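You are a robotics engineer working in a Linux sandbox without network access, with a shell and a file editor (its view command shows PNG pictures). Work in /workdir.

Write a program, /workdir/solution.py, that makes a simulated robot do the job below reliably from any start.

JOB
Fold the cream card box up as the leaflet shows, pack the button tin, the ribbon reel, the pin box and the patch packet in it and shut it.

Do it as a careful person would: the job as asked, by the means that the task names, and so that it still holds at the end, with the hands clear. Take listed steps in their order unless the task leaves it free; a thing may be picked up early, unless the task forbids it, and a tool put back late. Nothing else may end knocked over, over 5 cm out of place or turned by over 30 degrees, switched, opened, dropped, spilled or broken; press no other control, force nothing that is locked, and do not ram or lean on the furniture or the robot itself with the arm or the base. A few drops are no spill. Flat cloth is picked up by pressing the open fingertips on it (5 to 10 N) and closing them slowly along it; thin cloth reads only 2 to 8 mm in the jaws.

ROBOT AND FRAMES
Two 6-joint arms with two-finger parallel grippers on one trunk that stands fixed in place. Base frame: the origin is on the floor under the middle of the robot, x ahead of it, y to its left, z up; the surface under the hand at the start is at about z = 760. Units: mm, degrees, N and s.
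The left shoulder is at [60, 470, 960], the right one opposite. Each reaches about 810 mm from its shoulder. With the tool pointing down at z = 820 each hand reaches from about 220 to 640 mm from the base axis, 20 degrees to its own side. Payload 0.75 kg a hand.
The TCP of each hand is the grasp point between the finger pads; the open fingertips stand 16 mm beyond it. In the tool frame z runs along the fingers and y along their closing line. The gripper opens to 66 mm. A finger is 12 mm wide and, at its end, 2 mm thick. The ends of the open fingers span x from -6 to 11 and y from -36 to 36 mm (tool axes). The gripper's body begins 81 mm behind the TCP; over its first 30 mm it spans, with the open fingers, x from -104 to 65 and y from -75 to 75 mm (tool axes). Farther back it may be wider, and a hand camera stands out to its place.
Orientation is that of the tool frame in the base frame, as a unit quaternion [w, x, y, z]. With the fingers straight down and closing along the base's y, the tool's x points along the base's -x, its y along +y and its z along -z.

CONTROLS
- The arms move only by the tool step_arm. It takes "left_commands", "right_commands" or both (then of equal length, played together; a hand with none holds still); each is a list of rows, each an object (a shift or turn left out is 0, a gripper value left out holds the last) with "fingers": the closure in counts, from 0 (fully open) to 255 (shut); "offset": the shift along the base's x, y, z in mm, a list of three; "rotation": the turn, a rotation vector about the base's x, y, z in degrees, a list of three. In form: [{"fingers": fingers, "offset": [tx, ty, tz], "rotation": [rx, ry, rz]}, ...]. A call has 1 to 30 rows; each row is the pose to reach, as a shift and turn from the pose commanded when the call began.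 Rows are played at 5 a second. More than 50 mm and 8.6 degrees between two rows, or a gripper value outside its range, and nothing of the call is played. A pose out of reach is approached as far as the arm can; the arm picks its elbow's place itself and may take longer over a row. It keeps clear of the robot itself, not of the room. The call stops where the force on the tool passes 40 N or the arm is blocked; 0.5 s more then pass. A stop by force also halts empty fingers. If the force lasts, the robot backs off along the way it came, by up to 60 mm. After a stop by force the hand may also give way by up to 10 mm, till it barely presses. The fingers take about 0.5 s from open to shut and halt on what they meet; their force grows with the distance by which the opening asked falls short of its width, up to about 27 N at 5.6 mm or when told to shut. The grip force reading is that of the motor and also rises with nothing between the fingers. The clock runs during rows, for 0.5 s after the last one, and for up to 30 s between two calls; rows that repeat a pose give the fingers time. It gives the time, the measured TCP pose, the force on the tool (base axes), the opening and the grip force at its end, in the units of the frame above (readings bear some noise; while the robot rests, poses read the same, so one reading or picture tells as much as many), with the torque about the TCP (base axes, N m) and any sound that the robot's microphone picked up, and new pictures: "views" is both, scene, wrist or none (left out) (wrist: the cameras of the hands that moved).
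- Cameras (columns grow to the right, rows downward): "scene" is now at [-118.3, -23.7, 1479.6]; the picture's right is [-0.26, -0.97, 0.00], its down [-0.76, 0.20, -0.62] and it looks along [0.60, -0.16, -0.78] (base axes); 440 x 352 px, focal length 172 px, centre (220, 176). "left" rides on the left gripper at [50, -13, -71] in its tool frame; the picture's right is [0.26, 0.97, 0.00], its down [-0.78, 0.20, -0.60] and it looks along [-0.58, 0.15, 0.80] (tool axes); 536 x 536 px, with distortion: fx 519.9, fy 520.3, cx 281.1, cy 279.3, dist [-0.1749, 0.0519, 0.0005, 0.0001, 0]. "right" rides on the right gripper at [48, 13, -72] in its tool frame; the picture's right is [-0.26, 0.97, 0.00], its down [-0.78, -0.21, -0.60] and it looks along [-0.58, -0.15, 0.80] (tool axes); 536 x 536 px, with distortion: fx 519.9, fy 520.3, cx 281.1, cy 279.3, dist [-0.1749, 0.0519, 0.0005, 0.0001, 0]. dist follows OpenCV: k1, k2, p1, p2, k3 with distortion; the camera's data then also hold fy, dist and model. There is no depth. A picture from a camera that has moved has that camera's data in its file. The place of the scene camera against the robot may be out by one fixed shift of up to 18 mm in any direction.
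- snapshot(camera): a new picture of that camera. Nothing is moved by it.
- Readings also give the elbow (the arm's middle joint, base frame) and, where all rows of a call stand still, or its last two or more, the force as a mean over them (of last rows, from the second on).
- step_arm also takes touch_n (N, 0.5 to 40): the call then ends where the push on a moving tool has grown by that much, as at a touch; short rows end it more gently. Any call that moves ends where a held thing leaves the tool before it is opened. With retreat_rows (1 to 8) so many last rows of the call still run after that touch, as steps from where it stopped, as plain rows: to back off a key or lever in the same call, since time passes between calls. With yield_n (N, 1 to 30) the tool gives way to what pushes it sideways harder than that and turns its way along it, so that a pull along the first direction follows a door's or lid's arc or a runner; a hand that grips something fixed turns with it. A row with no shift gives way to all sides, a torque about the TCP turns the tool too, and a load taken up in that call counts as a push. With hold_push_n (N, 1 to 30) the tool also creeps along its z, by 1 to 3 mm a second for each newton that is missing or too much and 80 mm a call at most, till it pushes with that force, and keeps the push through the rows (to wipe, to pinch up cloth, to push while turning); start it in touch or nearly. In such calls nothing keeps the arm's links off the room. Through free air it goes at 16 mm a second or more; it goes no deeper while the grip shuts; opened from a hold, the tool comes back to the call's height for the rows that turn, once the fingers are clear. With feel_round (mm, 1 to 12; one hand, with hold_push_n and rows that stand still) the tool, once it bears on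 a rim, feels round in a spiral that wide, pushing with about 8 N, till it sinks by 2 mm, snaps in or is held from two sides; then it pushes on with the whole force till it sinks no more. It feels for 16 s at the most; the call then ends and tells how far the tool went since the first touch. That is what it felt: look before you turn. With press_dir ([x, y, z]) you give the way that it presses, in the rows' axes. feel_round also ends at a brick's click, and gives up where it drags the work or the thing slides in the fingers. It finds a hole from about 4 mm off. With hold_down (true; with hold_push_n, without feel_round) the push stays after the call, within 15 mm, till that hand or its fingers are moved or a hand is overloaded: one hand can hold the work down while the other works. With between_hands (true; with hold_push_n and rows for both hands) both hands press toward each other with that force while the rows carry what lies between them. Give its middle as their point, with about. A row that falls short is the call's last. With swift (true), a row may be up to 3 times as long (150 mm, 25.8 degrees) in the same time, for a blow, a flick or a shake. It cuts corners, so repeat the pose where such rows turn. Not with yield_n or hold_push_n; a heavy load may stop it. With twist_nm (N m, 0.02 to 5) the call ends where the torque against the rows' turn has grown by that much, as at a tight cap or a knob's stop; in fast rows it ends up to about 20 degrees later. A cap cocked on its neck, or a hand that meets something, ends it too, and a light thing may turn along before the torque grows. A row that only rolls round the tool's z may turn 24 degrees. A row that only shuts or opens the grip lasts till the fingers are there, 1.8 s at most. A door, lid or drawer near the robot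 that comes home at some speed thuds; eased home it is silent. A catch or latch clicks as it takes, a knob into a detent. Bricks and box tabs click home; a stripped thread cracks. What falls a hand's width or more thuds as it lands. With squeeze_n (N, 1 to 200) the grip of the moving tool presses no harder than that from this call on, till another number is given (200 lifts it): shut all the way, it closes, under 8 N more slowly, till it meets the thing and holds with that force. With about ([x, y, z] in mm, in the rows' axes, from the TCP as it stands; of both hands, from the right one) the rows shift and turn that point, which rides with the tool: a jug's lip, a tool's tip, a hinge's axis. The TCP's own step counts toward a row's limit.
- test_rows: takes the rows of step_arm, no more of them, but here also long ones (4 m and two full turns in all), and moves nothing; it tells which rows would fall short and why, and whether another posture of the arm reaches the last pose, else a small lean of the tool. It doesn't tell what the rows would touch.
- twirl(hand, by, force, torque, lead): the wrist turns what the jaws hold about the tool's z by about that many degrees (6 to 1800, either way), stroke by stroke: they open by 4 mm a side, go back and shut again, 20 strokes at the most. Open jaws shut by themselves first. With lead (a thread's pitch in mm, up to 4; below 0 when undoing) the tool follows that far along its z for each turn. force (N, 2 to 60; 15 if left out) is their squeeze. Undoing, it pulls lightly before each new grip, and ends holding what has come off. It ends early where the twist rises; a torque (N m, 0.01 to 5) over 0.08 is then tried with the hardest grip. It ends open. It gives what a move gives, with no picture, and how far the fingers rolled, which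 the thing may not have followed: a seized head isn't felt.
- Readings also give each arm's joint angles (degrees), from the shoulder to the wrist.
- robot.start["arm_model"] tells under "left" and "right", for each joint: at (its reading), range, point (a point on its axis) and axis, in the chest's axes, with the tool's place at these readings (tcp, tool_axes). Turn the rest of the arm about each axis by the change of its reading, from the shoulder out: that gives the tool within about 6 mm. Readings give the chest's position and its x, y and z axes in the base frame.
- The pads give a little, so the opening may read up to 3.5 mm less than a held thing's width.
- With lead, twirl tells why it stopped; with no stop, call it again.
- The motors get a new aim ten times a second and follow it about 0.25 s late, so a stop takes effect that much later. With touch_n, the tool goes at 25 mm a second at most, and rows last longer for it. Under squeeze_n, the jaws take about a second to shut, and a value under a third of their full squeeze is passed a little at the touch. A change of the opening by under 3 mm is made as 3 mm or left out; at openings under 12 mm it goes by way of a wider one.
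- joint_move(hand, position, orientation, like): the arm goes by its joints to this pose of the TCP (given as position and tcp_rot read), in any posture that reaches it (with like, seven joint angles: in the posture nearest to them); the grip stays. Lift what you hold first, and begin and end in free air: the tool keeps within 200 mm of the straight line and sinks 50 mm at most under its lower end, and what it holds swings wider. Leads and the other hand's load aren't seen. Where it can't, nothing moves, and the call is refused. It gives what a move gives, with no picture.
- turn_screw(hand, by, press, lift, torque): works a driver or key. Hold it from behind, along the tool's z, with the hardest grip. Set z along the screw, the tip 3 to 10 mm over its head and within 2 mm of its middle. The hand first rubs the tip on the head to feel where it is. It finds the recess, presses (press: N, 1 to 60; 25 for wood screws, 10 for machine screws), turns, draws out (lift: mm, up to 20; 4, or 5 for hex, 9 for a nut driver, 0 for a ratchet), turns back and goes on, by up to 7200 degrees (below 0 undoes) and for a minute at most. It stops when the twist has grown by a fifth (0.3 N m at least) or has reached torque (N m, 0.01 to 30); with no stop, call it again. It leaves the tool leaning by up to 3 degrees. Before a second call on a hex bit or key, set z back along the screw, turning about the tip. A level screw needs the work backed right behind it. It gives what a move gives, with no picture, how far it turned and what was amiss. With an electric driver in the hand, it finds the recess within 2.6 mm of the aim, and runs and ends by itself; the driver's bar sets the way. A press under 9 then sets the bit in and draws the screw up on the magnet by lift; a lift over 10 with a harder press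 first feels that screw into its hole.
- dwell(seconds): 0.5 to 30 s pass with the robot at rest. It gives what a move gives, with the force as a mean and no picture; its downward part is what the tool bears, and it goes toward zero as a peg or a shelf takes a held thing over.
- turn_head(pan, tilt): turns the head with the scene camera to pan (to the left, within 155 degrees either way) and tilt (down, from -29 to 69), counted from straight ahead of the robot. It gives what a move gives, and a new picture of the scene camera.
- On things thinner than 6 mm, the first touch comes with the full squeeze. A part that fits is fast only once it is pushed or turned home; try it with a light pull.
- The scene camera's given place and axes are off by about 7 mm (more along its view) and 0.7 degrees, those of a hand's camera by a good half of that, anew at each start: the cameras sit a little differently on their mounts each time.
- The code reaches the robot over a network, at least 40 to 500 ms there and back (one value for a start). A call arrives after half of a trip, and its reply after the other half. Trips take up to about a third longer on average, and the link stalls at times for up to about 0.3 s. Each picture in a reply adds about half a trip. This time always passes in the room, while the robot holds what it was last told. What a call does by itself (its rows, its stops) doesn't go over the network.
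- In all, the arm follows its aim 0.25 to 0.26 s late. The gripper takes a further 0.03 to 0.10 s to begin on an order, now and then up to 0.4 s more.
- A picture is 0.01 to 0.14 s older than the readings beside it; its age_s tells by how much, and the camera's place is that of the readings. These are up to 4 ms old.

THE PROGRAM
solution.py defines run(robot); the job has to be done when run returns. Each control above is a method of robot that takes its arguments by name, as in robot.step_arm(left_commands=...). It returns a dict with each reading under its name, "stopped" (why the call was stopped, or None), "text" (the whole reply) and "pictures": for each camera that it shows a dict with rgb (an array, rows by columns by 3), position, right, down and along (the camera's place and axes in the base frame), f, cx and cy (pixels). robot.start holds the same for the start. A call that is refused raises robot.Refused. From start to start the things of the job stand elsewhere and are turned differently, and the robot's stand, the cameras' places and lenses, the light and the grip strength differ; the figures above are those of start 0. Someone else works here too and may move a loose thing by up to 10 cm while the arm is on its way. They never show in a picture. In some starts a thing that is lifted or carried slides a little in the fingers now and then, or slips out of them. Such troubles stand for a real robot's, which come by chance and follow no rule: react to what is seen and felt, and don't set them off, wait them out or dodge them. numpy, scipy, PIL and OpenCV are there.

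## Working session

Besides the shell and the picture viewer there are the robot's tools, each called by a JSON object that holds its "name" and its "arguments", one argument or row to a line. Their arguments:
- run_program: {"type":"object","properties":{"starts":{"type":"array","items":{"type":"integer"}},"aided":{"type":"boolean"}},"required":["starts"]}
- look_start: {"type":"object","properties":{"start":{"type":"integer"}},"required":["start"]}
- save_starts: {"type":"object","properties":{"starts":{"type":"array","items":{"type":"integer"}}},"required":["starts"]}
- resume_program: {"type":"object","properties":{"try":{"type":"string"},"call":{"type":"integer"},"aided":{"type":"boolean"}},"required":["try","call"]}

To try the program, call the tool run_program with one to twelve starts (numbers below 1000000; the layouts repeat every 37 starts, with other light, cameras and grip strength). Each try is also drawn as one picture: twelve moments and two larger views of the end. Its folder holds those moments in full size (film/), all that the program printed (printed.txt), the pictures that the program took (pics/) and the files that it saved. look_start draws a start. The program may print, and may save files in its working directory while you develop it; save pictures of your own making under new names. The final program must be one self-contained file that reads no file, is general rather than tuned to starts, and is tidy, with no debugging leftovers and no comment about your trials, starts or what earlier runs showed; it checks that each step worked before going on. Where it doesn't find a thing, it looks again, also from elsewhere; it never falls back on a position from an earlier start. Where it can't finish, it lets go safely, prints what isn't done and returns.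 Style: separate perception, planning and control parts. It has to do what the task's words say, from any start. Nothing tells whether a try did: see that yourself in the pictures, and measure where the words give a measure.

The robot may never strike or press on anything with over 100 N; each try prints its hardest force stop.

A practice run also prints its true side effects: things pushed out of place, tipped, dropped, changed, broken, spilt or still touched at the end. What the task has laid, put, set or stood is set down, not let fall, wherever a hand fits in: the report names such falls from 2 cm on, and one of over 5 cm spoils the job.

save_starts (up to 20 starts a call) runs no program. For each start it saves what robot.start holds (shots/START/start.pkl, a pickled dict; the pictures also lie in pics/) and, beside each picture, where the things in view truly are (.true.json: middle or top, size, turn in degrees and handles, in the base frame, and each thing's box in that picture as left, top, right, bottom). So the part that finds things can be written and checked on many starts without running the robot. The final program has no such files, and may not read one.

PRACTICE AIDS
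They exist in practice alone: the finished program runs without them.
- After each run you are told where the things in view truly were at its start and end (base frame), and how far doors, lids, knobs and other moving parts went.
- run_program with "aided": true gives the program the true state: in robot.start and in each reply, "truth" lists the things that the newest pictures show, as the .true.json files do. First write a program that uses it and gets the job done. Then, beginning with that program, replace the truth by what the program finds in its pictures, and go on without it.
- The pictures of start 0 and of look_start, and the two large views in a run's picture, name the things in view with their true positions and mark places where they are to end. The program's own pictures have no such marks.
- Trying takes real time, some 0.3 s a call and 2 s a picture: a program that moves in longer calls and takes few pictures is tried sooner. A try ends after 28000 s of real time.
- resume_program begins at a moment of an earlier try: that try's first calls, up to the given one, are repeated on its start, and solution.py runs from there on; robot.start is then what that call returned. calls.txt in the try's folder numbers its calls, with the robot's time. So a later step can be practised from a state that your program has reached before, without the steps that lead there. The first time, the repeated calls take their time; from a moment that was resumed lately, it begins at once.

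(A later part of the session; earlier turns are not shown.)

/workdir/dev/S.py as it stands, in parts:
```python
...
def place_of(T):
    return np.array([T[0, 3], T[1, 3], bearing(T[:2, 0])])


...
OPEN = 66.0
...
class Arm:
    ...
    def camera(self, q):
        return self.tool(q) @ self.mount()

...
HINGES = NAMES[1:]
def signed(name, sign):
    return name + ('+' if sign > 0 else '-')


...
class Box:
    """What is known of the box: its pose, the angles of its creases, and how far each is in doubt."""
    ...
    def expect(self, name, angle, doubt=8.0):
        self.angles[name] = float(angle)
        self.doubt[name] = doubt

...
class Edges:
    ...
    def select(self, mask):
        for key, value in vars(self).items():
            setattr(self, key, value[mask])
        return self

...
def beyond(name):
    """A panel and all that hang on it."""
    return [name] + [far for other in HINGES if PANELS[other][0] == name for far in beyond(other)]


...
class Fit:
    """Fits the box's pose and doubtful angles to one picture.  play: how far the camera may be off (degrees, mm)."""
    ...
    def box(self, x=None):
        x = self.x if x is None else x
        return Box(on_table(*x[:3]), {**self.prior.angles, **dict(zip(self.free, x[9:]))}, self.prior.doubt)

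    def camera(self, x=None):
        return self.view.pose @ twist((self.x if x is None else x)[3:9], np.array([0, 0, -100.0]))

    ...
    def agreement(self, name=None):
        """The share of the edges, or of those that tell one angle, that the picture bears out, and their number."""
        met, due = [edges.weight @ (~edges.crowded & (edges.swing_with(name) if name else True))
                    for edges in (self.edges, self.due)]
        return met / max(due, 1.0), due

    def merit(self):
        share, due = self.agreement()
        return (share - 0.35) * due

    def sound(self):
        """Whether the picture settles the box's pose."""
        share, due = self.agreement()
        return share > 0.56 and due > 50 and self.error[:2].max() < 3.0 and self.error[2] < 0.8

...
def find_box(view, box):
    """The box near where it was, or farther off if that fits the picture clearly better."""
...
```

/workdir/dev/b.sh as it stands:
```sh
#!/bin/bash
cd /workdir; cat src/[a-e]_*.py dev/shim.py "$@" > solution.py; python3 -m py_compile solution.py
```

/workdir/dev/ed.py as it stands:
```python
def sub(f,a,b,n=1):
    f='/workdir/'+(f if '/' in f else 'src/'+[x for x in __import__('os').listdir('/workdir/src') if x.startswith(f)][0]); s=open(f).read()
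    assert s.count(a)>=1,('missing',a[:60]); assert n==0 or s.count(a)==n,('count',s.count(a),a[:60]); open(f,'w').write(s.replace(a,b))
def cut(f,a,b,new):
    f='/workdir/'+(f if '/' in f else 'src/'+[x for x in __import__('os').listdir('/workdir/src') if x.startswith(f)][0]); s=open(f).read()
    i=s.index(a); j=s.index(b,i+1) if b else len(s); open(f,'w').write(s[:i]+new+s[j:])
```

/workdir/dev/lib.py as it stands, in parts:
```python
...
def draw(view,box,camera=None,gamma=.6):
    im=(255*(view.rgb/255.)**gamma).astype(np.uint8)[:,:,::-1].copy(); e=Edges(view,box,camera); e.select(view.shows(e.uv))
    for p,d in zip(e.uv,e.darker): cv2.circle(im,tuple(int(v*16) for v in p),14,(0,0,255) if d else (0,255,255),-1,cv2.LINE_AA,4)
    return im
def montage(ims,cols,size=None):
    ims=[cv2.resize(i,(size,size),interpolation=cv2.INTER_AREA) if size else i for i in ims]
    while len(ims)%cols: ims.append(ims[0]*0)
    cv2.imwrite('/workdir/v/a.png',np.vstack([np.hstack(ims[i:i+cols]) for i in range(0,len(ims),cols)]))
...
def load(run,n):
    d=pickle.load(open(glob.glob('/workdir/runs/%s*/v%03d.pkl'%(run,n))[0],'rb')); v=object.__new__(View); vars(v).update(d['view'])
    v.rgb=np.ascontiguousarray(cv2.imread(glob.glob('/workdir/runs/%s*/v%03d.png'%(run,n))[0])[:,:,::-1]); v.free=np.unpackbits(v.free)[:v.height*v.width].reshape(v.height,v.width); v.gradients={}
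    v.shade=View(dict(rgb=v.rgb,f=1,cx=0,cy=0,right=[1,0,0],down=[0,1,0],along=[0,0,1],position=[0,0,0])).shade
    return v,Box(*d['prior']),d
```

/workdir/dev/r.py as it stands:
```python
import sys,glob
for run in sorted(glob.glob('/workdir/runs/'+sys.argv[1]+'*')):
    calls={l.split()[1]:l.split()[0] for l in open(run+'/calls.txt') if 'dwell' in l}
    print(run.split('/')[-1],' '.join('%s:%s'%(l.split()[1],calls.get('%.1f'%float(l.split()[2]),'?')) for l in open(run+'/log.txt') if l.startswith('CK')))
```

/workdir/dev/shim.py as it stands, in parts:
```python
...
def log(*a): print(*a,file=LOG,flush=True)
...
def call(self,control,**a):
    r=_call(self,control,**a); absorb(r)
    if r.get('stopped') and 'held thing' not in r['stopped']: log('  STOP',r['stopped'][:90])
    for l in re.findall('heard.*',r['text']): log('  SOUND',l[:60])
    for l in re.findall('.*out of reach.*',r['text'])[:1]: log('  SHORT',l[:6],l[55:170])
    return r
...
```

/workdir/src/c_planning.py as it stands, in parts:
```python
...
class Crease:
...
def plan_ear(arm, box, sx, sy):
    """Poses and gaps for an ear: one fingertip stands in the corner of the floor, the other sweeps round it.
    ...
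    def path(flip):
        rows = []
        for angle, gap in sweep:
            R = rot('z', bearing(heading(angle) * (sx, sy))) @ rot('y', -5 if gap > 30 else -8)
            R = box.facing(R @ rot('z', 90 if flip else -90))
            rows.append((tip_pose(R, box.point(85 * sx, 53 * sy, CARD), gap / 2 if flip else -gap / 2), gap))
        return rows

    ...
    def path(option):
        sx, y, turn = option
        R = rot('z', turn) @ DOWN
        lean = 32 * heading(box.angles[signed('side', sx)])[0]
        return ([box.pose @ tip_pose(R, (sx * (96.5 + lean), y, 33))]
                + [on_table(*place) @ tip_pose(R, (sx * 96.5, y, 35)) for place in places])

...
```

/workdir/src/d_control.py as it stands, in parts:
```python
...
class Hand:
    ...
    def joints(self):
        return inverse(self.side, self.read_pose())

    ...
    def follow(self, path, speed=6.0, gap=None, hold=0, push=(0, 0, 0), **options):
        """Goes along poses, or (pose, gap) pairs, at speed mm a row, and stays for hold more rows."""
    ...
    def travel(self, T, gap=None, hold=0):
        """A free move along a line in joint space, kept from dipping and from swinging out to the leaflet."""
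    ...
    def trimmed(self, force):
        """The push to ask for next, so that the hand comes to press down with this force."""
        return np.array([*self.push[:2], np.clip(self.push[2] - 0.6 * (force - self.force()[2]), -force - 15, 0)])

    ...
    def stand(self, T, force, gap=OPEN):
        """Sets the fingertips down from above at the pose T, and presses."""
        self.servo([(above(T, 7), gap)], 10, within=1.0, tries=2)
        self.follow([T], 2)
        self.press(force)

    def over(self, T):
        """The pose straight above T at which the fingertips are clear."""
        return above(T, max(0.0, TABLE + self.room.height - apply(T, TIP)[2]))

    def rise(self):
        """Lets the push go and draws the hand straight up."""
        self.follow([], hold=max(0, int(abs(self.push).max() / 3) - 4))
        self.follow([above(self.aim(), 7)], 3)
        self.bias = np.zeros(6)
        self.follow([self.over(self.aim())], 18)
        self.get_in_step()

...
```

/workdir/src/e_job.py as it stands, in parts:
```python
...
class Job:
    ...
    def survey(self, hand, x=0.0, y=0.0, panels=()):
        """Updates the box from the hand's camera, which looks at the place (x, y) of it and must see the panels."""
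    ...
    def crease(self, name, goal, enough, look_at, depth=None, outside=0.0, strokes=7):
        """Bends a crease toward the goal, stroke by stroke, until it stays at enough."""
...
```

```bash
cd /workdir; stat -c '%y %n' runs/071_start30/v001.png runs/071_start30/v059.png runs/071_start3/v001.png runs/071_start7/v001.png; sed -n 1,330p src/b_perception.py
```

```text
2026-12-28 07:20:17.444851656 +0000 runs/071_start30/v001.png
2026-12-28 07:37:59.504896452 +0000 runs/071_start30/v059.png
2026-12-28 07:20:18.972851720 +0000 runs/071_start3/v001.png
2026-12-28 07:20:18.612851705 +0000 runs/071_start7/v001.png


# ======================================================================================
# Perception
# ======================================================================================

class View:
    """A picture with its camera's model and pose, and a mask of what the fingers leave free."""

    def __init__(self, picture, T=None):
        self.rgb = np.ascontiguousarray(picture['rgb'])
        self.height, self.width = self.rgb.shape[:2]
        self.focal = np.array([picture['f'], picture.get('fy', picture['f'])])
        self.centre = np.array([picture['cx'], picture['cy']])
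        self.dist = np.array(picture.get('dist', np.zeros(5)), float)
        axes = np.array([picture['right'], picture['down'], picture['along']], float).T
        self.pose = pose(ortho(axes), picture['position']) if T is None else T
        self.shade = np.log(self.rgb.astype(np.float32) @ np.float32([0.15, 0.35, 0.5]) + 10)
        self.free = np.zeros((self.height, self.width), np.uint8)
        self.free[3:-3, 3:-3] = 1
        self.gradients = {}
        self.joints = None

    def mask_fingers(self, mount, gap, margin):
        for sign in (1, -1):
            points = apply(inv(mount), finger_points(sign, gap))
            outline = np.clip(self.pixels(points[points[:, 2] > 3]), -3000, 3000).astype(np.int32)
            hidden = cv2.fillConvexPoly(np.zeros_like(self.free), cv2.convexHull(outline), 1)
            self.free[cv2.dilate(hidden, np.ones((2 * margin + 1,) * 2, np.uint8)) > 0] = 0

    def pixels(self, X):
        """Projects points that are given in the camera's frame."""
        depth = np.maximum(X[..., 2], 1.0)
        x, y = X[..., 0] / depth, X[..., 1] / depth
        k1, k2, p1, p2, _ = self.dist
        r2 = np.minimum(x * x + y * y, 1.2)
        k = 1 + k1 * r2 + k2 * r2 * r2
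        bent = [x * k + 2 * p1 * x * y + p2 * (r2 + 2 * x * x), y * k + p1 * (r2 + 2 * y * y) + 2 * p2 * x * y]
        return np.stack(bent, -1) * self.focal + self.centre

    def project(self, points):
        return self.pixels(apply(inv(self.pose), points))

    def shows(self, uv):
        u = np.clip(np.rint(uv[..., 0]), 0, self.width - 1).astype(int)
        v = np.clip(np.rint(uv[..., 1]), 0, self.height - 1).astype(int)
        return self.free[v, u] > 0

    def darkening(self, uv, normals, blur):
        """How much darker the picture gets across the normals."""
        if blur not in self.gradients:
            soft = cv2.GaussianBlur(self.shade, (0, 0), blur)
            slopes = [cv2.Sobel(soft, cv2.CV_32F, 1, 0), cv2.Sobel(soft, cv2.CV_32F, 0, 1)]
            self.gradients[blur] = np.dstack(slopes) * (-blur * 2.5 / 8)
        uv = uv.astype(np.float32)
        return (cv2.remap(self.gradients[blur], uv[..., 0], uv[..., 1], cv2.INTER_LINEAR) * normals).sum(-1)


def outline_samples(step=5.0):
    """Rows of (panel, x, y, outward x, outward y, panel across a crease or -1, panel across a slit or -1)."""
    def panel_at(point, among):
        return next((NAMES.index(other) for other in among if inside(PANELS[other][3], *point)), -1)

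    rows = []
    for index, name in enumerate(NAMES):
        others = [other for other in NAMES if other != name]
        joined = [other for other in others if name == PANELS[other][0] or other == PANELS[name][0]]
        for polygon in [PANELS[name][3]] + ([SLOT, mirrored(SLOT)] if name == 'floor' else []):
            corners = np.array(polygon, float)
            for a, b in zip(corners, np.roll(corners, -1, 0)):
                count = int(np.linalg.norm(b - a) / step + 0.2)
                out = unit((b - a)[::-1] * (1, -1))
                for t in (np.arange(count) + 0.5) / max(count, 1):
                    p = a + t * (b - a)
                    rows.append((index, *p, *out, panel_at(p + 0.5 * out, joined), panel_at(p + 4.2 * out, NAMES)))
    return np.array(rows, float)


SAMPLES = outline_samples()


class Edges:
    """The edges of the box that a camera should see: points on the panels, and their places in the picture."""

    def __init__(self, view, box, camera=None, among=NAMES):
        camera = view.pose if camera is None else camera
        frames = panel_frames(box.angles)
        stack = np.array([frames[name] for name in NAMES])
        eye = apply(inv(box.pose), camera[:3, 3])
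        eyes = np.array([apply(inv(frame), eye) for frame in stack])

        rows = SAMPLES[np.isin(SAMPLES[:, 0], [NAMES.index(name) for name in among])]
        panel, joined, beside = rows[:, [0, 5, 6]].astype(int).T
        upper = eyes[panel, 2] > CARD / 2
        bend = np.degrees(np.arccos(np.clip((stack[panel, :3, 2] * stack[joined, :3, 2]).sum(1), -1, 1)))
        crease = joined >= 0
        inset = np.where(crease & upper, CARD / 2 * np.tan(np.radians(np.minimum(bend, 120) / 2)), 0)
        points = np.c_[rows[:, 1:3] - inset[:, None] * rows[:, 3:5], upper * CARD]
        outward = np.c_[rows[:, 3:5], np.zeros(len(rows))]
        sight = eyes[panel] - points
        sight /= np.linalg.norm(sight, axis=1, keepdims=True)
        cut_shows = ~crease & ((sight * outward).sum(1) > 0.15)
        level = stack[panel, 2, 2] > 0.97
        keep = np.where(crease, (bend > 35) & (abs(sight[:, 2]) > 0.2), cut_shows | (abs(sight[:, 2]) > 0.1))

        # Where the cut face of a raised panel shows, it is a dark band with a second border.
        band = cut_shows & ~level & ((sight * outward).sum(1) > 0.5)
        pick = np.r_[np.flatnonzero(keep), np.flatnonzero(band)]
        second = np.arange(len(pick)) >= keep.sum()
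        self.panel, self.points = panel[pick], points[pick]
        self.points[second, 2] = CARD - self.points[second, 2]
        across = np.c_[np.zeros((len(pick), 2)), np.where(upper[pick] ^ second, -1.0, 1.0)]
        away = np.where(cut_shows[pick, None], across, outward[pick])
        self.darker = ~crease[pick] & ~second & (level | cut_shows)[pick]
        self.crowded = (beside[pick] >= 0) & ~crease[pick] & level[pick] & (stack[beside[pick], 2, 2] > 0.97)
        self.weight = np.where(crease[pick], 0.5, 1.0)

        to_camera = inv(camera) @ box.pose
        placed = self.placed(box.angles)
        self.uv = view.pixels(apply(to_camera, placed))
        step = [view.pixels(apply(to_camera, placed + np.einsum('nij,nj->ni', stack[self.panel, :3, :3], d))) - self.uv
                for d in (np.cross((0, 0, 1), outward[pick]), away)]
        self.normals = step[0][:, ::-1] * (1, -1) / (np.linalg.norm(step[0], axis=1, keepdims=True) + 1e-9)
        self.normals *= np.sign((self.normals * step[1]).sum(1) + 1e-12)[:, None]
        unhidden = apply(to_camera, placed)[:, 2] > 30
        for index, name in enumerate(NAMES):
            ray = apply(inv(stack[index]), placed) - eyes[index]
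            for face in (0.3, CARD - 0.3):
                t = (face - eyes[index, 2]) / np.where(abs(ray[:, 2]) < 1e-6, 1e-6, ray[:, 2])
                before = (t > 0) & ((1 - t) * np.linalg.norm(ray, axis=1) > 3.5) & (self.panel != index)
                if before.any():
                    hit = eyes[index] + t[:, None] * ray
                    unhidden &= ~(before & inside(PANELS[name][3], hit[:, 0], hit[:, 1]))
        self.select(unhidden)

    def select(self, mask):
        for key, value in vars(self).items():
            setattr(self, key, value[mask])
        return self

    def swing_with(self, name):
        """Which points lie far enough beyond a crease to tell its angle."""
        _, middle, outward, _ = PANELS[name]
        hanging = np.isin(self.panel, [NAMES.index(far) for far in beyond(name)])
        return hanging & ((self.points[:, :2] - middle) @ outward > 18)

    def placed(self, angles):
        """The points in the box's frame."""
        frames = panel_frames(angles)
        stack = np.array([frames[name] for name in NAMES])[self.panel]
        return np.einsum('nij,nj->ni', stack[:, :3, :3], self.points) + stack[:, :3, 3]

    def strength(self, view, uv, blur):
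        """Contrast of each edge at the places uv (trials, edges, 2)."""
        step = view.darkening(uv, self.normals, blur)
        return np.where(self.darker, step, 0.8 * abs(step))

    def match(self, view, reach):
        """Keeps the edges that are found within reach pixels, and notes where."""
        steps = np.arange(-reach, reach + 0.01, 0.5)
        s = self.strength(view, self.uv + steps[:, None, None] * self.normals, 1.0).T
        merit = np.sqrt(np.clip(s, 0, None)) * np.exp(-0.5 * (steps / (0.8 * reach)) ** 2)
        merit[:, 1:-1] *= (s[:, 1:-1] >= s[:, :-2]) & (s[:, 1:-1] > s[:, 2:])
        merit[:, [0, -1]] = 0
        k, n = np.clip(merit.argmax(1), 1, len(steps) - 2), np.arange(len(s))
        a, b, c = s[n, k - 1], s[n, k], s[n, k + 1]
        self.offset = steps[k] + 0.25 * (a - c) / np.minimum(a - 2 * b + c, -1e-6)
        self.found = self.uv + self.offset[:, None] * self.normals
        self.weight = self.weight * np.clip(b / 0.1, 0, 1)
        return self.select((merit[n, k] > 0) & (b > 0.04))

    def misfit(self, view, to_camera, angles):
        uv = view.pixels(apply(to_camera, self.placed(angles)))
        return ((uv - self.found) * self.normals).sum(1) * self.weight


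def beyond(name):
    """A panel and all that hang on it."""
    return [name] + [far for other in HINGES if PANELS[other][0] == name for far in beyond(other)]


def search_place(view, box, reach, turn, step, blur):
    """The shift and turn on the table, about the box's supposed pose, that fits the picture best."""
    loose = [far for name, doubt in box.doubt.items() if doubt > 5 for far in beyond(name)]
    grid = np.arange(-reach, reach + 0.1, step)
    shifts = np.stack(np.meshgrid(grid, grid, [0.0]), -1).reshape(-1, 1, 3)
    to_camera = inv(view.pose)
    best = (-np.inf, box.pose)
    for angle in np.arange(-turn, turn + 0.01, step / 3):
        trial = Box(box.pose @ turn_about('z', (0, -40, 0), angle), box.angles)
        edges = Edges(view, trial, among=[name for name in NAMES if name not in loose])
        edges.select(~edges.crowded)
        if len(edges.uv) < 10:
            continue
        edges.select(slice(None, None, 1 + len(edges.uv) // 200))
        uv = view.pixels(apply(to_camera @ trial.pose, edges.placed(box.angles)) + shifts @ to_camera[:3, :3].T)
        contrast = np.clip(edges.strength(view, uv, blur), -0.1, 0.25) - 0.02
        score = (contrast * edges.weight * view.shows(uv)).mean(1)
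        if score.max() > best[0]:
            best = (score.max(), shift(*shifts[score.argmax(), 0]) @ trial.pose)
    return best[1]


def search_angle(view, box, camera, name):
    """The angle of one crease that fits the picture best; the expected one is favoured a little."""
    trials = np.arange(-30.0 if 'ear' in name else -3.0, 125.0, 1.5)
    scores = -np.minimum(0.1 * ((trials - box.angles[name]) / box.doubt[name]) ** 2, 1.0)
    for k, angle in enumerate(trials):
        edges = Edges(view, Box(box.pose, {**box.angles, name: angle}), camera, beyond(name))
        edges.select(view.shows(edges.uv) & ~edges.crowded & edges.swing_with(name))
        if len(edges.uv):
            scores[k] += (np.clip(edges.strength(view, edges.uv[None], 1.3), -0.03, 0.15) - 0.06)[0] @ edges.weight
    return float(trials[np.argmax(scores)])


class Fit:
    """Fits the box's pose and doubtful angles to one picture.  play: how far the camera may be off (degrees, mm)."""

    def __init__(self, view, box, play=(0.3, 1.0), reach=10.0):
        self.view, self.prior, self.play = view, box, np.repeat(play, 3)
        self.free = [name for name in HINGES if box.doubt.get(name, 0) > 0]
        self.x = np.r_[place_of(box.pose), np.zeros(6), [box.angles[name] for name in self.free]]
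        self.expected = self.x.copy()
        self.spread = np.r_[30, 30, 8, self.play, [box.doubt[name] for name in self.free]]
        self.error = self.spread
        loose = [name for name in self.free if box.doubt[name] > 5]
        firm = [name for name in NAMES if not any(name in beyond(other) for other in loose)]
        for share in (1.0, 0.6, 0.4):
            self.refine(max(2.5, share * reach), firm)
        for name in loose:
            self.x[9 + self.free.index(name)] = search_angle(view, self.box(), self.camera(), name)
        for pixels in (4.0, 2.5, 2.0):
            self.refine(pixels, NAMES)
        self.due, self.edges = self.visible(NAMES), self.visible(NAMES)
        if len(self.edges.uv):
            self.edges.match(view, 2.0).select(abs(self.edges.offset) < 1.2)

    def box(self, x=None):
        x = self.x if x is None else x
        return Box(on_table(*x[:3]), {**self.prior.angles, **dict(zip(self.free, x[9:]))}, self.prior.doubt)

    def camera(self, x=None):
        return self.view.pose @ twist((self.x if x is None else x)[3:9], np.array([0, 0, -100.0]))

    def visible(self, among):
        edges = Edges(self.view, self.box(), self.camera(), among)
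        return edges.select(self.view.shows(edges.uv))

    def refine(self, reach, among):
        edges = self.visible(among)
        if reach > 5:
            edges.select(~edges.crowded)
        if len(edges.uv) < 8 or len(edges.match(self.view, reach).uv) < 8:
            return

        def residuals(x):
            box = self.box(x)
            misfit = edges.misfit(self.view, inv(self.camera(x)) @ box.pose, box.angles) / (reach / 3)
            return np.r_[np.sign(misfit) * np.sqrt(np.log1p(misfit ** 2)), (x - self.expected) / self.spread]

        solution = least_squares(residuals, self.x, x_scale=self.spread, max_nfev=12)
        self.x = solution.x
        self.error = np.sqrt(np.diag(np.linalg.inv(solution.jac.T @ solution.jac)))

    def agreement(self, name=None):
        """The share of the edges, or of those that tell one angle, that the picture bears out, and their number."""
        met, due = [edges.weight @ (~edges.crowded & (edges.swing_with(name) if name else True))
                    for edges in (self.edges, self.due)]
        return met / max(due, 1.0), due

    def merit(self):
        share, due = self.agreement()
        return (share - 0.35) * due

    def sound(self):
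        """Whether the picture settles the box's pose."""
        share, due = self.agreement()
        return share > 0.56 and due > 50 and self.error[:2].max() < 3.0 and self.error[2] < 0.8

    def shows(self, name):
        share, due = self.agreement(name)
        return share > 0.55 and due > 6

    def result(self):
        box = self.box()
        for name, error in zip(self.free, self.error[9:]):
            box.doubt[name] = float(np.clip(3 * error, 2.0, max(2.0, self.prior.doubt[name])))
        return box


def find_box(view, box):
    """The box near where it was, or farther off if that fits the picture clearly better."""
    def fit_within(reach, turn, step):
        guess = Box(search_place(view, box, reach, turn, step, step), box.angles, box.doubt)
        return Fit(view, guess, reach=2.5 * step)

    fit = fit_within(9, 2, 3.0)
    for search in ((36, 9, 4.0), (114, 48, 6.0)):
        if fit.agreement()[0] < 0.78 or not fit.sound():
            wide = fit_within(*search)
            fit = wide if wide.merit() > 1.1 * fit.merit() + 3 else fit
    return fit


def find_blank(view):
    """The flat blank in a picture of the whole table."""
    best = None
    for y in (-130, -280, -430):
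        guess = Box(search_place(view, Box(on_table(430, y, 0)), 130, 30, 7.5, 1.0))
        fit = Fit(view, guess, reach=2.5)
        if best is None or fit.merit() > best.merit():
            best = fit
    return best


OFFSET_SPREAD = np.array([1.5, 0.5, 0.5, 3, 1.5, 3, 0.4, 0.4, 0.4, 3, 3, 6, 0.3, 0.3, 0.3, 1, 1, 1])


def adjust_arm(arm, fits, box, box_known):
    """Sets the arm's offsets, and the box's pose unless it is known, so that the fitted pictures agree."""
    start = place_of(box.pose)
    points = [fit.edges.placed(box.angles) for fit in fits]

    def misfits(x):
        arm.offsets = x[:18]
        for fit, placed in zip(fits, points):
            to_camera = inv(arm.camera(fit.view.joints)) @ on_table(*x[18:])
            yield ((fit.view.pixels(apply(to_camera, placed)) - fit.edges.found) * fit.edges.normals).sum(1)

    def residuals(x):
```

```bash
cd /workdir; python3 dev/r.py 071; sed -i "s/log('  STOP',r\['stopped'\]\[:90\])/log('  STOP',r['stopped'][11:30],re.sub('.*limit','',r['stopped'])[:170])/" dev/shim.py; cat > dev/x1.py <<'E'
def setup(job):
    OPT['keys']=['front','top','inner']; OPT['trace']=1
    n=globals()['note']
    globals()['note']=lambda h,t,keys=None,cams=(): n(h,t,keys,('right',))
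    job.crease('front', 84, 33, (0, 80), depth=5.5, outside=16, strokes=1)
E
dev/b.sh dev/x1.py
```

```text
071_start3 find_work:26 fold_sides:203
071_start30 find_work:25 fold_sides:252 fold_ears:385 crease_hem:467
071_start7 find_work:27
```

{"name": "resume_program", "arguments": {
  "try": "071_start30",
  "call": 467,
  "aided": true
}}

```text
start 30: the program ran to its end; ended at 969 s after 41 calls; force stops 3, the hardest at 42 N; side effects: none; picture: runs/072_start30/film.png
truly, at the start (base frame, mm): cream card box middle [459.0, -405.0, 761.0], turned 173.0 degrees; button tin middle [427.0, -22.0, 774.0], turned 103.0 degrees; cream card box inside top [459.0, -407.0, 763.0], turned 173.0 degrees; ribbon reel middle [492.0, 81.0, 774.0], turned 103.0 degrees; pin box middle [408.0, 62.0, 773.0], turned 103.0 degrees; patch packet middle [511.0, -2.0, 774.0], turned 103.0 degrees; wooden tray middle [459.0, 30.0, 766.0], turned 103.0 degrees; cream card box right front ear middle [352.0, -274.0, 761.0], turned to -0.0 degrees (shut 90.0, open 0.0); cream card box front wall middle [473.0, -288.0, 761.0], turned to -0.0 degrees (shut 90.0, open 0.0); cream card box right side middle [338.0, -390.0, 761.0], turned to 0.0 degrees (shut 90.0, open 0.0); cream card box wall top middle [476.0, -260.0, 761.0], turned to -0.0 degrees (shut 90.0, open 0.0); cream card box inner wall middle [480.0, -232.0, 761.0], turned to -0.0 degrees (shut 90.0, open 0.0); blue shorts middle [419.0, 291.0, 791.0], its own corners (two of the hem, then the upper outer ends) [[370.0, 307.0, 761.0], [412.0, 192.0, 761.0], [453.0, 240.0, 761.0], [450.0, 285.0, 761.0]], the middle of its top edge [512.0, 321.0, 765.0], 26% lying open; cream card box right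 back ear middle [324.0, -506.0, 761.0], turned to 0.0 degrees (shut 90.0, open 0.0); cream card box left front ear middle [594.0, -303.0, 761.0], turned to -0.0 degrees (shut 90.0, open 0.0); cream card box back wall middle [445.0, -521.0, 761.0], turned to -0.0 degrees (shut 90.0, open 0.0)
truly, at the end (base frame, mm): cream card box middle [402.0, -332.0, 762.0], turned -180.0 degrees; button tin middle [427.0, -22.0, 774.0], turned 103.0 degrees; cream card box inside top [402.0, -334.0, 763.0], turned -180.0 degrees; ribbon reel middle [492.0, 81.0, 774.0], turned 103.0 degrees; pin box middle [408.0, 62.0, 773.0], turned 103.0 degrees; patch packet middle [511.0, -2.0, 774.0], turned 103.0 degrees; cream card box right front ear middle [333.0, -239.0, 789.0], turned to 79.0 degrees (shut 90.0, open 0.0); cream card box inner wall middle [401.0, -175.0, 789.0], turned to 39.4 degrees (shut 90.0, open 0.0); cream card box right side middle [304.0, -333.0, 787.0], turned to 86.7 degrees (shut 90.0, open 0.0); cream card box wall top middle [402.0, -186.0, 763.0], turned to 31.0 degrees (shut 90.0, open 0.0); cream card box front wall middle [402.0, -215.0, 761.0], turned to 0.0 degrees (shut 90.0, open 0.0); cream card box left front ear middle [481.0, -236.0, 795.0], turned to 76.6 degrees (shut 90.0, open 0.0); blue shorts middle [419.0, 291.0, 791.0], its own corners (two of the hem, then the upper outer ends) [[370.0, 307.0, 761.0], [412.0, 192.0, 761.0], [453.0, 240.0, 761.0], [450.0, 285.0, 761.0]], the middle of its top edge [512.0, 321.0, 765.0], 26% lying open; cream card box left side middle [508.0, -331.0, 786.0], turned to 69.6 degrees (shut 90.0, open 0.0); cream card box back wall middle [403.0, -449.0, 762.0], turned to -0.0 degrees (shut 90.0, open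 0.0); cream card box left back ear middle [482.0, -426.0, 795.0], turned to 77.9 degrees (shut 90.0, open 0.0)
truly, parts that move: cream card box right front ear turns from 90 (shut) to 0 (open) degrees: -0 at the start, -41.8 to 148 on the way, 79 at the end; cream card box front wall turns from 90 (shut) to 0 (open) degrees: -0 at the start, -1 to 0.3 on the way, 0 at the end; cream card box right side turns from 90 (shut) to 0 (open) degrees: 0 at the start, 0 to 151.5 on the way, 86.7 at the end; cream card box wall top turns from 90 (shut) to 0 (open) degrees: -0 at the start, -0 to 58.7 on the way, 31 at the end; cream card box inner wall turns from 90 (shut) to 0 (open) degrees: -0 at the start, -0 to 75.7 on the way, 39.4 at the end; cream card box right back ear turns from 90 (shut) to 0 (open) degrees: 0 at the start, -41.7 to 122.2 on the way, 62.3 at the end; cream card box left front ear turns from 90 (shut) to 0 (open) degrees: -0 at the start, -44.3 to 143.1 on the way, 76.6 at the end; cream card box back wall turns from 90 (shut) to 0 (open) degrees: -0 at the start, -0.7 to 0.1 on the way, -0 at the end
FAIL the front springs back
```

```bash
cd /workdir; head -24 runs/072_start30/log.txt | cut -c1-150; cat dev/ev.py
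```

```text
RESUME /workdir/runs/071_start30/ck_crease_hem.pkl
 t910 r v51 [400 -331 1] [2 -1 -1] 0.72/318 top=31(-31 0.6) inner=39(+27 0.6)
   s2 r [-88 21 34] [-90 21 34] F [-2 -2 0] g2.0/26 [5 21 -1] inner=39 top=31
 t932 r v53 [408 -315 -0] [3 -5 -0] 0.81/299 top=31(-31 1.0) inner=39(+27 1.0)
   s0 r [-0 86 10] [-0 152 7] F [3 2 -2] g66.0/0 [-3 -17 0] inner=33 top=26
   p-17 r [1 85 2] [1 151 -0] F [-1 -1 19] g65.8/0 [-3 -17 0] inner=33 top=26
   p-20 r [1 85 2] [1 151 -0] F [-2 -1 22] g65.8/0 [-3 -17 0] inner=33 top=26
   p-20 r [1 85 2] [1 151 -0] F [-1 0 22] g65.8/0 [-3 -17 0] inner=33 top=26
   p-20 r [1 88 2] [1 150 -0] F [-0 0 25] g62.8/7 [-3 -15 0] inner=35 top=27
   p-19 r [1 88 3] [1 146 12] F [2 1 21] g58.5/0 [-3 -14 0] inner=44 top=35
   p-21 r [1 88 3] [1 138 30] F [1 0 24] g57.2/0 [-3 -14 0] inner=53 top=43
   p-21 r [1 88 4] [1 126 45] F [2 1 20] g56.5/0 [-3 -14 0] inner=60 top=48
   p-18 r [1 88 3] [1 128 47] F [4 2 20] g59.8/0 [-3 -14 0] inner=58 top=46
   p-10 r [-0 87 3] [-0 152 3] F [1 1 11] g65.5/0 [-4 -15 0] inner=39 top=31
   p-10 r [-0 87 3] [-0 152 3] F [1 1 11] g65.5/0 [-4 -15 0] inner=39 top=31
   p-1 r [-3 85 8] [-3 151 8] F [1 1 -2] g66.0/0 [-6 -17 0] inner=39 top=31
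  bend 0->50 d6 lean 0
 t969 r v66 [406 -332 -0] [4 -0 -0] 0.72/346 front=0(+4 0.6) top=31(-31 0.9) inner=39(+28 0.9)
FAIL Unfinished('the front springs back') [('setup', 1629), ('crease', 1448)]
END 968.8 inner=39 fe-=79 top=31 fe+=77 s-=87 s+=70 be-=62 be+=78
import sys; sys.path.insert(0,'/workdir/dev')
from lib import *
ABBR=lambda k:k.replace('front ear','fe').replace('back ear','be').replace('side','s').replace('wing','w')
def ev(run,ns=None,show=False):
    ims=[]
    for f in sorted(glob.glob('/workdir/runs/%s*/v*.pkl'%run)):
        n=int(f[-7:-4])
        if ns and n not in ns: continue
        v,b,d=load(run,n)
        if not ns and not any(b.doubt.values()): continue
        T,A=d['true']; t=time.time()
        g=Box(search_place(v,b,9,2,3.,3.),b.angles,b.doubt); fit=Fit(v,g,reach=7.5); r=fit.box()
        print(run,n,place_of(r.pose)-place_of(T),'%.2f/%.0f'%fit.agreement(),' '.join('%s=%.0f(%+.0f p%.0f %.2f/%.0f)'%(ABBR(k),A.get(k,0),r.angles[k]-A.get(k,0),b.angles[k],*fit.agreement(k)) for k in HINGES if b.doubt.get(k,0)>5 or abs(r.angles[k]-A.get(k,0))>4),'%.1fs'%(time.time()-t))
        ims.append(draw(v,r,fit.camera()))
    if show: montage(ims,min(3,len(ims)))
if __name__=='__main__':
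    ev(sys.argv[1],[int(x) for x in sys.argv[2:]],len(sys.argv)>2)
```

```bash
cd /workdir; cat > dev/x1.py <<'E'
def setup(job):
    OPT['trace']=1; OPT['before']='fold_ears'
def extra(job):
    hand=job.right
    for sx,sy in ((-1,1),(-1,-1)):
        name=signed('front ear' if sy > 0 else 'back ear', sx); OPT['keys']=[name,'side-']
        rows=plan_ear(hand.arm,job.box,sx,sy); log('q',hand.arm.joints(rows[0][0]),hand.arm.joints(rows[-1][0]))
        n=globals()['note']
        globals()['note']=lambda h,t,keys=None,cams=(): n(h,t,keys,('right',))
        hand.travel(hand.over(rows[0][0]), OPEN)
        hand.stand(rows[0][0], 22)
        for k in range(1,9):
            hand.follow(rows[k:k+1], 7, push=hand.trimmed(22), squeeze_n=12)
        hand.follow([rows[9][0]], gap=0, hold=3, push=hand.push)
        hand.follow(rows[7:3:-1], 4, gap=12, push=(0, 0, -14))
        hand.rise(); globals()['note']=n
        job.box.expect(name,72,14.); job.box.expect('side-',76,8.); job.survey(hand,40*sx,50*sy)
E
dev/b.sh dev/x1.py
```

```text
(no output)
```

{"name": "resume_program", "arguments": {
  "try": "071_start30",
  "call": 252,
  "aided": true
}}

```text
start 30: the program ran to its end; ended at 568 s after 68 calls; force stops 0; side effects: none; picture: runs/073_start30/film.png
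truly, at the start (base frame, mm): cream card box middle [459.0, -405.0, 761.0], turned 173.0 degrees; button tin middle [427.0, -22.0, 774.0], turned 103.0 degrees; cream card box inside top [459.0, -407.0, 763.0], turned 173.0 degrees; ribbon reel middle [492.0, 81.0, 774.0], turned 103.0 degrees; pin box middle [408.0, 62.0, 773.0], turned 103.0 degrees; patch packet middle [511.0, -2.0, 774.0], turned 103.0 degrees; wooden tray middle [459.0, 30.0, 766.0], turned 103.0 degrees; cream card box right front ear middle [352.0, -274.0, 761.0], turned to -0.0 degrees (shut 90.0, open 0.0); cream card box front wall middle [473.0, -288.0, 761.0], turned to -0.0 degrees (shut 90.0, open 0.0); cream card box right side middle [338.0, -390.0, 761.0], turned to 0.0 degrees (shut 90.0, open 0.0); cream card box wall top middle [476.0, -260.0, 761.0], turned to -0.0 degrees (shut 90.0, open 0.0); cream card box inner wall middle [480.0, -232.0, 761.0], turned to -0.0 degrees (shut 90.0, open 0.0); blue shorts middle [419.0, 291.0, 791.0], its own corners (two of the hem, then the upper outer ends) [[370.0, 307.0, 761.0], [412.0, 192.0, 761.0], [453.0, 240.0, 761.0], [450.0, 285.0, 761.0]], the middle of its top edge [512.0, 321.0, 765.0], 26% lying open; cream card box right back ear middle [324.0, -506.0, 761.0], turned to 0.0 degrees (shut 90.0, open 0.0); cream card box left front ear middle [594.0, -303.0, 761.0], turned to -0.0 degrees (shut 90.0, open 0.0); cream card box back wall middle [445.0, -521.0, 761.0], turned to -0.0 degrees (shut 90.0, open 0.0)
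truly, at the end (base frame, mm): cream card box middle [375.0, -307.0, 762.0], turned 178.0 degrees; button tin middle [427.0, -22.0, 774.0], turned 103.0 degrees; cream card box inside top [375.0, -309.0, 763.0], turned 178.0 degrees; ribbon reel middle [492.0, 81.0, 774.0], turned 103.0 degrees; pin box middle [408.0, 62.0, 773.0], turned 103.0 degrees; patch packet middle [511.0, -2.0, 774.0], turned 103.0 degrees; cream card box right back ear middle [295.0, -400.0, 794.0], turned to 74.1 degrees (shut 90.0, open 0.0); cream card box right side middle [272.0, -303.0, 786.0], turned to 74.1 degrees (shut 90.0, open 0.0); cream card box right front ear middle [303.0, -212.0, 794.0], turned to 82.8 degrees (shut 90.0, open 0.0); cream card box back wall middle [371.0, -424.0, 761.0], turned to -0.0 degrees (shut 90.0, open 0.0); blue shorts middle [419.0, 291.0, 791.0], its own corners (two of the hem, then the upper outer ends) [[370.0, 307.0, 761.0], [412.0, 192.0, 761.0], [453.0, 240.0, 761.0], [450.0, 285.0, 761.0]], the middle of its top edge [512.0, 321.0, 765.0], 26% lying open; cream card box right lid wing middle [255.0, -535.0, 762.0], turned to 0.0 degrees (shut 90.0, open 0.0); cream card box left side middle [474.0, -311.0, 787.0], turned to 86.1 degrees (shut 90.0, open 0.0); cream card box left back ear middle [478.0, -426.0, 786.0], turned to -18.8 degrees (shut 90.0, open 0.0); cream card box lid middle [367.0, -536.0, 761.0], turned to 0.0 degrees (shut 90.0, open 0.0); cream card box front wall middle [380.0, -190.0, 762.0], turned to 0.1 degrees (shut 90.0, open 0.0)
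truly, parts that move: cream card box right front ear turns from 90 (shut) to 0 (open) degrees: -0 at the start, -41.8 to 148.4 on the way, 82.8 at the end; cream card box front wall turns from 90 (shut) to 0 (open) degrees: -0 at the start, -0 to 0.1 on the way, 0.1 at the end; cream card box right side turns from 90 (shut) to 0 (open) degrees: 0 at the start, 0 to 151.5 on the way, 74.1 at the end; cream card box wall top turns from 90 (shut) to 0 (open) degrees: -0 at the start, -0 to -0 on the way, -0 at the end; cream card box inner wall turns from 90 (shut) to 0 (open) degrees: -0 at the start, -0 to -0 on the way, -0 at the end; cream card box right back ear turns from 90 (shut) to 0 (open) degrees: 0 at the start, -41.7 to 126.2 on the way, 74.1 at the end; cream card box left front ear turns from 90 (shut) to 0 (open) degrees: -0 at the start, -44.3 to 0.1 on the way, -18.7 at the end; cream card box back wall turns from 90 (shut) to 0 (open) degrees: -0 at the start, -0.1 to 0.1 on the way, -0 at the end
```

```bash
cd /workdir; cat runs/073_start30/log.txt | cut -c1-250
```

```text
RESUME /workdir/runs/071_start30/ck_fold_sides.pkl
q [ 42.1  18.2 126.6   8.6  36.9 -11.2] [ 37.1  15.9 132.4   7.6  25.5  62. ]
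   s0 r [-85 53 10] [-134 97 16] F [0 1 1] g65.5/0 [-3 0 1] s-=86 fe-=-23
   p-15 r [-85 53 3] [-133 97 8] F [0 -1 21] g65.2/0 [-3 0 1] s-=86 fe-=-23
   p-16 r [-84 52 3] [-120 107 8] F [-1 -2 18] g65.5/0 [-3 0 1] s-=86 fe-=-4
   p-18 r [-83 51 3] [-101 114 8] F [0 -0 20] g65.5/0 [-3 0 -0] s-=90 fe-=25
   p-19 r [-83 50 3] [-83 115 8] F [1 0 21] g65.5/0 [-3 0 -0] s-=86 fe-=52
   p-20 r [-83 49 3] [-68 109 8] F [3 -1 23] g62.0/0 [-3 0 -0] s-=79 fe-=74
   p-19 r [-83 48 3] [-63 94 7] F [1 -2 27] g50.8/1 [-3 0 -0] s-=75 fe-=90
   p-16 r [-83 48 3] [-66 80 6] F [3 -1 19] g36.5/1 [-3 0 -0] s-=74 fe-=107
   p-17 r [-83 48 3] [-72 67 6] F [2 -3 23] g22.5/1 [-3 0 -0] s-=71 fe-=132
   p-17 r [-83 48 3] [-76 60 5] F [2 -2 18] g13.5/7 [-3 0 -0] s-=71 fe-=148
   p-17 r [-83 48 3] [-76 59 5] F [4 1 20] g13.0/11 [-3 0 -0] s-=70 fe-=148
   p-14 r [-87 45 2] [-69 105 7] F [-3 -6 21] g62.5/2 [-6 -3 1] s-=71 fe-=83
   p-14 r [-87 45 2] [-69 105 7] F [-3 -6 21] g62.5/2 [-6 -3 1] s-=71 fe-=83
   p-5 r [-90 49 5] [-74 108 9] F [1 1 -3] g62.0/0 [-6 -2 1] s-=71 fe-=83
 t528 r v48 [389 -322 1] [2 -2 -0] 0.83/300 
q [ 19.2   9.8 142.   -3.4  33.8  71.5] [ 27.2  12.  139.6 -16.6  29.9  13.1]
   s0 r [-134 -97 16] [-85 -53 10] F [1 1 1] g66.0/0 [-2 2 0] s-=71 be-=-23
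   p-15 r [-134 -97 8] [-85 -54 3] F [-1 -0 17] g65.5/0 [-2 2 0] s-=71 be-=-23
   p-19 r [-134 -97 8] [-85 -54 3] F [-0 -0 19] g65.5/0 [-2 2 0] s-=71 be-=-23
   p-20 r [-121 -109 8] [-85 -54 3] F [-3 -0 22] g65.5/0 [-3 2 0] s-=84 be-=-3
   p-20 r [-102 -117 8] [-85 -55 3] F [-4 -3 22] g65.0/0 [-2 2 0] s-=88 be-=25
   p-20 r [-84 -121 8] [-84 -55 3] F [-2 -1 24] g65.5/0 [-2 2 0] s-=83 be-=49
   p-19 r [-69 -115 8] [-84 -56 3] F [-1 -4 20] g61.5/0 [-2 2 0] s-=77 be-=68
   p-20 r [-64 -102 7] [-84 -56 3] F [-1 -3 24] g49.2/0 [-3 2 0] s-=74 be-=85
   p-19 r [-67 -88 6] [-83 -57 3] F [1 -2 23] g35.5/0 [-2 1 0] s-=72 be-=100
   p-19 r [-73 -76 6] [-83 -58 3] F [1 -3 26] g21.0/0 [-2 1 0] s-=70 be-=124
   p-16 r [-77 -67 5] [-83 -57 3] F [2 -2 11] g12.0/0 [-10 10 -2] s-=74 be-=113
   p-16 r [-82 -59 3] [-84 -57 3] F [3 -2 7] g2.5/11 [-11 11 -3] s-=74 be-=126
   p-14 r [-69 -108 8] [-88 -49 3] F [-1 3 15] g62.5/1 [-13 16 -3] s-=74 be-=74
   p-14 r [-69 -108 8] [-88 -49 3] F [-1 3 15] g62.5/1 [-13 16 -3] s-=74 be-=74
   p-5 r [-71 -114 15] [-88 -54 9] F [0 -0 -2] g62.0/0 [-14 15 -3] s-=74 be-=74
 t568 r v64 [380 -309 -2] [5 -2 -0] 0.83/252 s-=74(+13 0.6) be-=74(-4 0.3)
END 567.7 s+=86 be+=-19 s-=74 be-=74 fe+=-19 fe-=83
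```

```bash
cd /workdir/dev; cat > p1.py <<'E'
from ed import *
sub('b','''    """The angle of one crease that fits the picture best; the expected one is favoured a little."""
''','''    """The angle of one crease that fits the picture best; the expected one is favoured a little."""
    loose = [far for other in beyond(name)[1:] if box.doubt.get(other, 0) > 5 for far in beyond(other)]
    among = [far for far in beyond(name) if far not in loose]
''')
sub('b',"camera, beyond(name))\n        edges.select(view.shows","camera, among)\n        edges.select(view.shows")
sub('b',"np.arange(-30.0 if 'ear' in name else -3.0, 125.0, 1.5)","np.arange(-42.0 if 'ear' in name else -3.0, 125.0, 1.5)")
sub('b','''            fit = wide if wide.merit() > 1.1 * fit.merit() + 3 else fit
    return fit
''','''            fit = wide if wide.merit() > 1.1 * fit.merit() + 3 else fit

    # Creases that the picture does not bear out may have been knocked, so they are sought anew.
    amiss = [name for name in fit.free if fit.agreement(name)[0] < 0.5 and fit.agreement(name)[1] > 6]
    if amiss:
        doubt = {name: 12.0 for near in amiss for name in beyond(near) if name in fit.free and name != 'top'}
        found = fit.box()
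        anew = Fit(view, Box(found.pose, {**found.angles, **{name: box.angles[name] for name in doubt}},
                             {**box.doubt, **doubt}), reach=6.0)
        fit = anew if anew.merit() > fit.merit() + 2 else fit
    return fit
''')
E
python3 p1.py; ./b.sh; cat lib.py | head -40; cat > ev.py <<'E'
import sys; sys.path.insert(0,'/workdir/dev')
from lib import *
from multiprocessing import Pool
ABBR=lambda k:k.replace('front ear','fe').replace('back ear','be').replace('side','s').replace('wing','w')
def one(a):
    run,n,show=a
    v,b,d=load(run,n)
    if not show and not any(b.doubt.values()): return None
    T,A=d['true']; t=time.time(); A=dict(A)
    fit=find_box(v,b); r=fit.box()
    A['inner']=A.get('inner',0)+A.get('top',0)-r.angles['top']; A['top']=r.angles['top']
    bad=[k for k in HINGES if abs(r.angles[k]-A.get(k,0))>6 and fit.agreement(k)[1]>6]
    s=' '.join(map(str,(run,n,place_of(r.pose)-place_of(T),'%.2f/%.0f'%fit.agreement(),' '.join('%s=%.0f(%+.0f p%.0f %.2f/%.0f)'%(ABBR(k),A.get(k,0),r.angles[k]-A.get(k,0),b.angles[k],*fit.agreement(k)) for k in bad),'%.1fs'%(time.time()-t))))
    return s,bool(bad) or not fit.sound(),draw(v,r,fit.camera()) if show else None
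if __name__=='__main__':
    ns=[int(x) for x in sys.argv[2:]]; jobs=[]
    for run in sys.argv[1].split(','):
        jobs+=[(run,int(f[-7:-4]),bool(ns)) for f in sorted(glob.glob('/workdir/runs/%s*/v*.pkl'%run)) if not ns or int(f[-7:-4]) in ns]
    res=[r for r in Pool(2).map(one,jobs) if r]
    for s,bad,_ in res:
        if bad or ns: print(s)
    print(sum(b for _,b,_ in res),'of',len(res))
    if ns: montage([r[2] for r in res],min(3,len(res)))
E
time OMP_NUM_THREADS=1 python3 ev.py 071_start3/,071_start7,071_start30 2>&1 | tail -40
```

```text
import glob,pickle,json,sys,time
for _f in sorted(glob.glob('/workdir/src/[a-e]_*.py')): exec(compile(open(_f).read(),_f,'exec'))
np.set_printoptions(precision=1,suppress=True,linewidth=200)
def draw(view,box,camera=None,gamma=.6):
    im=(255*(view.rgb/255.)**gamma).astype(np.uint8)[:,:,::-1].copy(); e=Edges(view,box,camera); e.select(view.shows(e.uv))
    for p,d in zip(e.uv,e.darker): cv2.circle(im,tuple(int(v*16) for v in p),14,(0,0,255) if d else (0,255,255),-1,cv2.LINE_AA,4)
    return im
def montage(ims,cols,size=None):
    ims=[cv2.resize(i,(size,size),interpolation=cv2.INTER_AREA) if size else i for i in ims]
    while len(ims)%cols: ims.append(ims[0]*0)
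    cv2.imwrite('/workdir/v/a.png',np.vstack([np.hstack(ims[i:i+cols]) for i in range(0,len(ims),cols)]))
def shot(s):
    r=pickle.load(open('/workdir/shots/%d/start.pkl'%s,'rb')); T={}
    for f in glob.glob('/workdir/shots/%d/pics/*.true.json'%s):
        d=json.load(open(f)); T.update({t['name']:t for t in (d if isinstance(d,list) else d['things'])})
    return r,T
def load(run,n):
    d=pickle.load(open(glob.glob('/workdir/runs/%s*/v%03d.pkl'%(run,n))[0],'rb')); v=object.__new__(View); vars(v).update(d['view'])
    v.rgb=np.ascontiguousarray(cv2.imread(glob.glob('/workdir/runs/%s*/v%03d.png'%(run,n))[0])[:,:,::-1]); v.free=np.unpackbits(v.free)[:v.height*v.width].reshape(v.height,v.width); v.gradients={}
    v.shade=View(dict(rgb=v.rgb,f=1,cx=0,cy=0,right=[1,0,0],down=[0,1,0],along=[0,0,1],position=[0,0,0])).shade
    return v,Box(*d['prior']),d
071_start7 15 [-7.1 -1.7 -0.5] 0.56/260 fe-=-28(+28 p0 0.11/27) be-=-28(+28 p0 0.24/31) 2.0s
071_start7 16 [-8.6 -2.5 -0.6] 0.73/215 fe-=-28(+28 p0 0.00/12) be-=-28(+28 p0 0.27/23) 1.9s
071_start7 17 [-7.9 -1.4 -0.5] 0.64/260 fe-=-28(+28 p0 0.07/27) be-=-28(+28 p0 0.08/24) 2.1s
071_start7 18 [-7.8 -0.7 -0.6] 0.59/267 fe-=-28(+28 p0 0.19/16) be-=-28(+28 p0 0.22/12) 2.1s
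071_start7 19 [-9.1 -0.6 -0.5] 0.75/160 s-=84(+8 p79 0.64/88) fe-=-28(+28 p0 0.03/16) 1.8s
071_start7 20 [-7.3 -1.7 -0.4] 0.65/162 s-=84(+19 p92 0.42/88) fe-=-28(+28 p0 0.41/12) 2.0s
071_start7 21 [-2.3 -7.1 -1.1] 0.81/161 s-=84(+18 p103 0.00/15) fe-=-28(+28 p0 0.33/29) 0.6s
071_start7 22 [ 10.5 -10.3  -0.9] 0.60/246 s-=84(-17 p103 0.47/112) fe-=-28(+28 p0 0.53/23) be-=-28(+28 p0 0.05/8) 1.8s
071_start7 23 [ 1.6  2.1 -1.2] 0.79/143 s-=84(+10 p103 0.76/60) 0.2s
071_start7 24 [15.3  5.1 -0.5] 0.78/118 fe-=-28(+28 p0 0.16/9) 2.0s
071_start7 25 [11.4  6.1 -1.7] 0.68/250 fe-=-28(+28 p0 0.36/31) be-=-28(+28 p0 0.25/8) 1.9s
071_start7 26 [ 2.  -3.8 -1.7] 0.66/148 s-=84(+17 p103 0.07/28) fe-=-28(+28 p0 0.24/31) 1.9s
071_start7 27 [-13.5  -6.1  -1.9] 0.77/175 s-=84(+17 p103 0.66/86) fe-=-28(+28 p0 0.50/16) 1.8s
071_start7 28 [-28.   12.1  -0.1] 0.44/228 s-=84(+19 p103 0.45/105) fe-=-28(+28 p0 0.38/28) 2.0s
071_start7 29 [ 7.3 16.   0.5] 0.50/200 s-=84(+12 p103 0.27/53) fe-=-28(+28 p0 0.11/38) 1.9s
071_start7 30 [-4.7  7.5 -0.6] 0.80/252 s-=84(+36 p103 0.65/74) fe-=-28(+28 p0 0.24/23) 2.0s
071_start7 31 [ 0.1  4.4 -0.5] 0.84/239 s-=84(+36 p103 0.57/58) fe-=-28(+28 p0 0.38/23) 1.9s
071_start7 32 [ 0.7  4.4 -0.1] 0.83/187 s-=84(+17 p103 0.67/54) fe-=-28(+28 p0 0.30/30) 0.1s
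071_start7 33 [-0.7  3.8 -0.1] 0.45/266 s-=84(+18 p103 0.01/120) fe-=-28(+28 p0 0.27/31) be-=-28(+28 p0 0.04/27) 1.8s
071_start7 34 [-5.3  1.6 -0.9] 0.93/153 s-=84(-8 p103 0.71/7) fe-=-28(+28 p0 0.50/10) 1.9s
071_start7 35 [-5.  -1.  -0.6] 0.86/162 fe-=-28(+28 p0 0.38/30) 1.8s
071_start7 36 [-2.3  0.1 -0.7] 0.88/151 s-=84(+9 p103 0.79/58) 1.7s
071_start30 38 [ 2.6 -0.2  0.1] 0.69/286 s-=74(-7 p74 0.29/86) 2.9s
23 of 74
real	0m55.563s
user	1m44.254s
sys	0m1.064s
```

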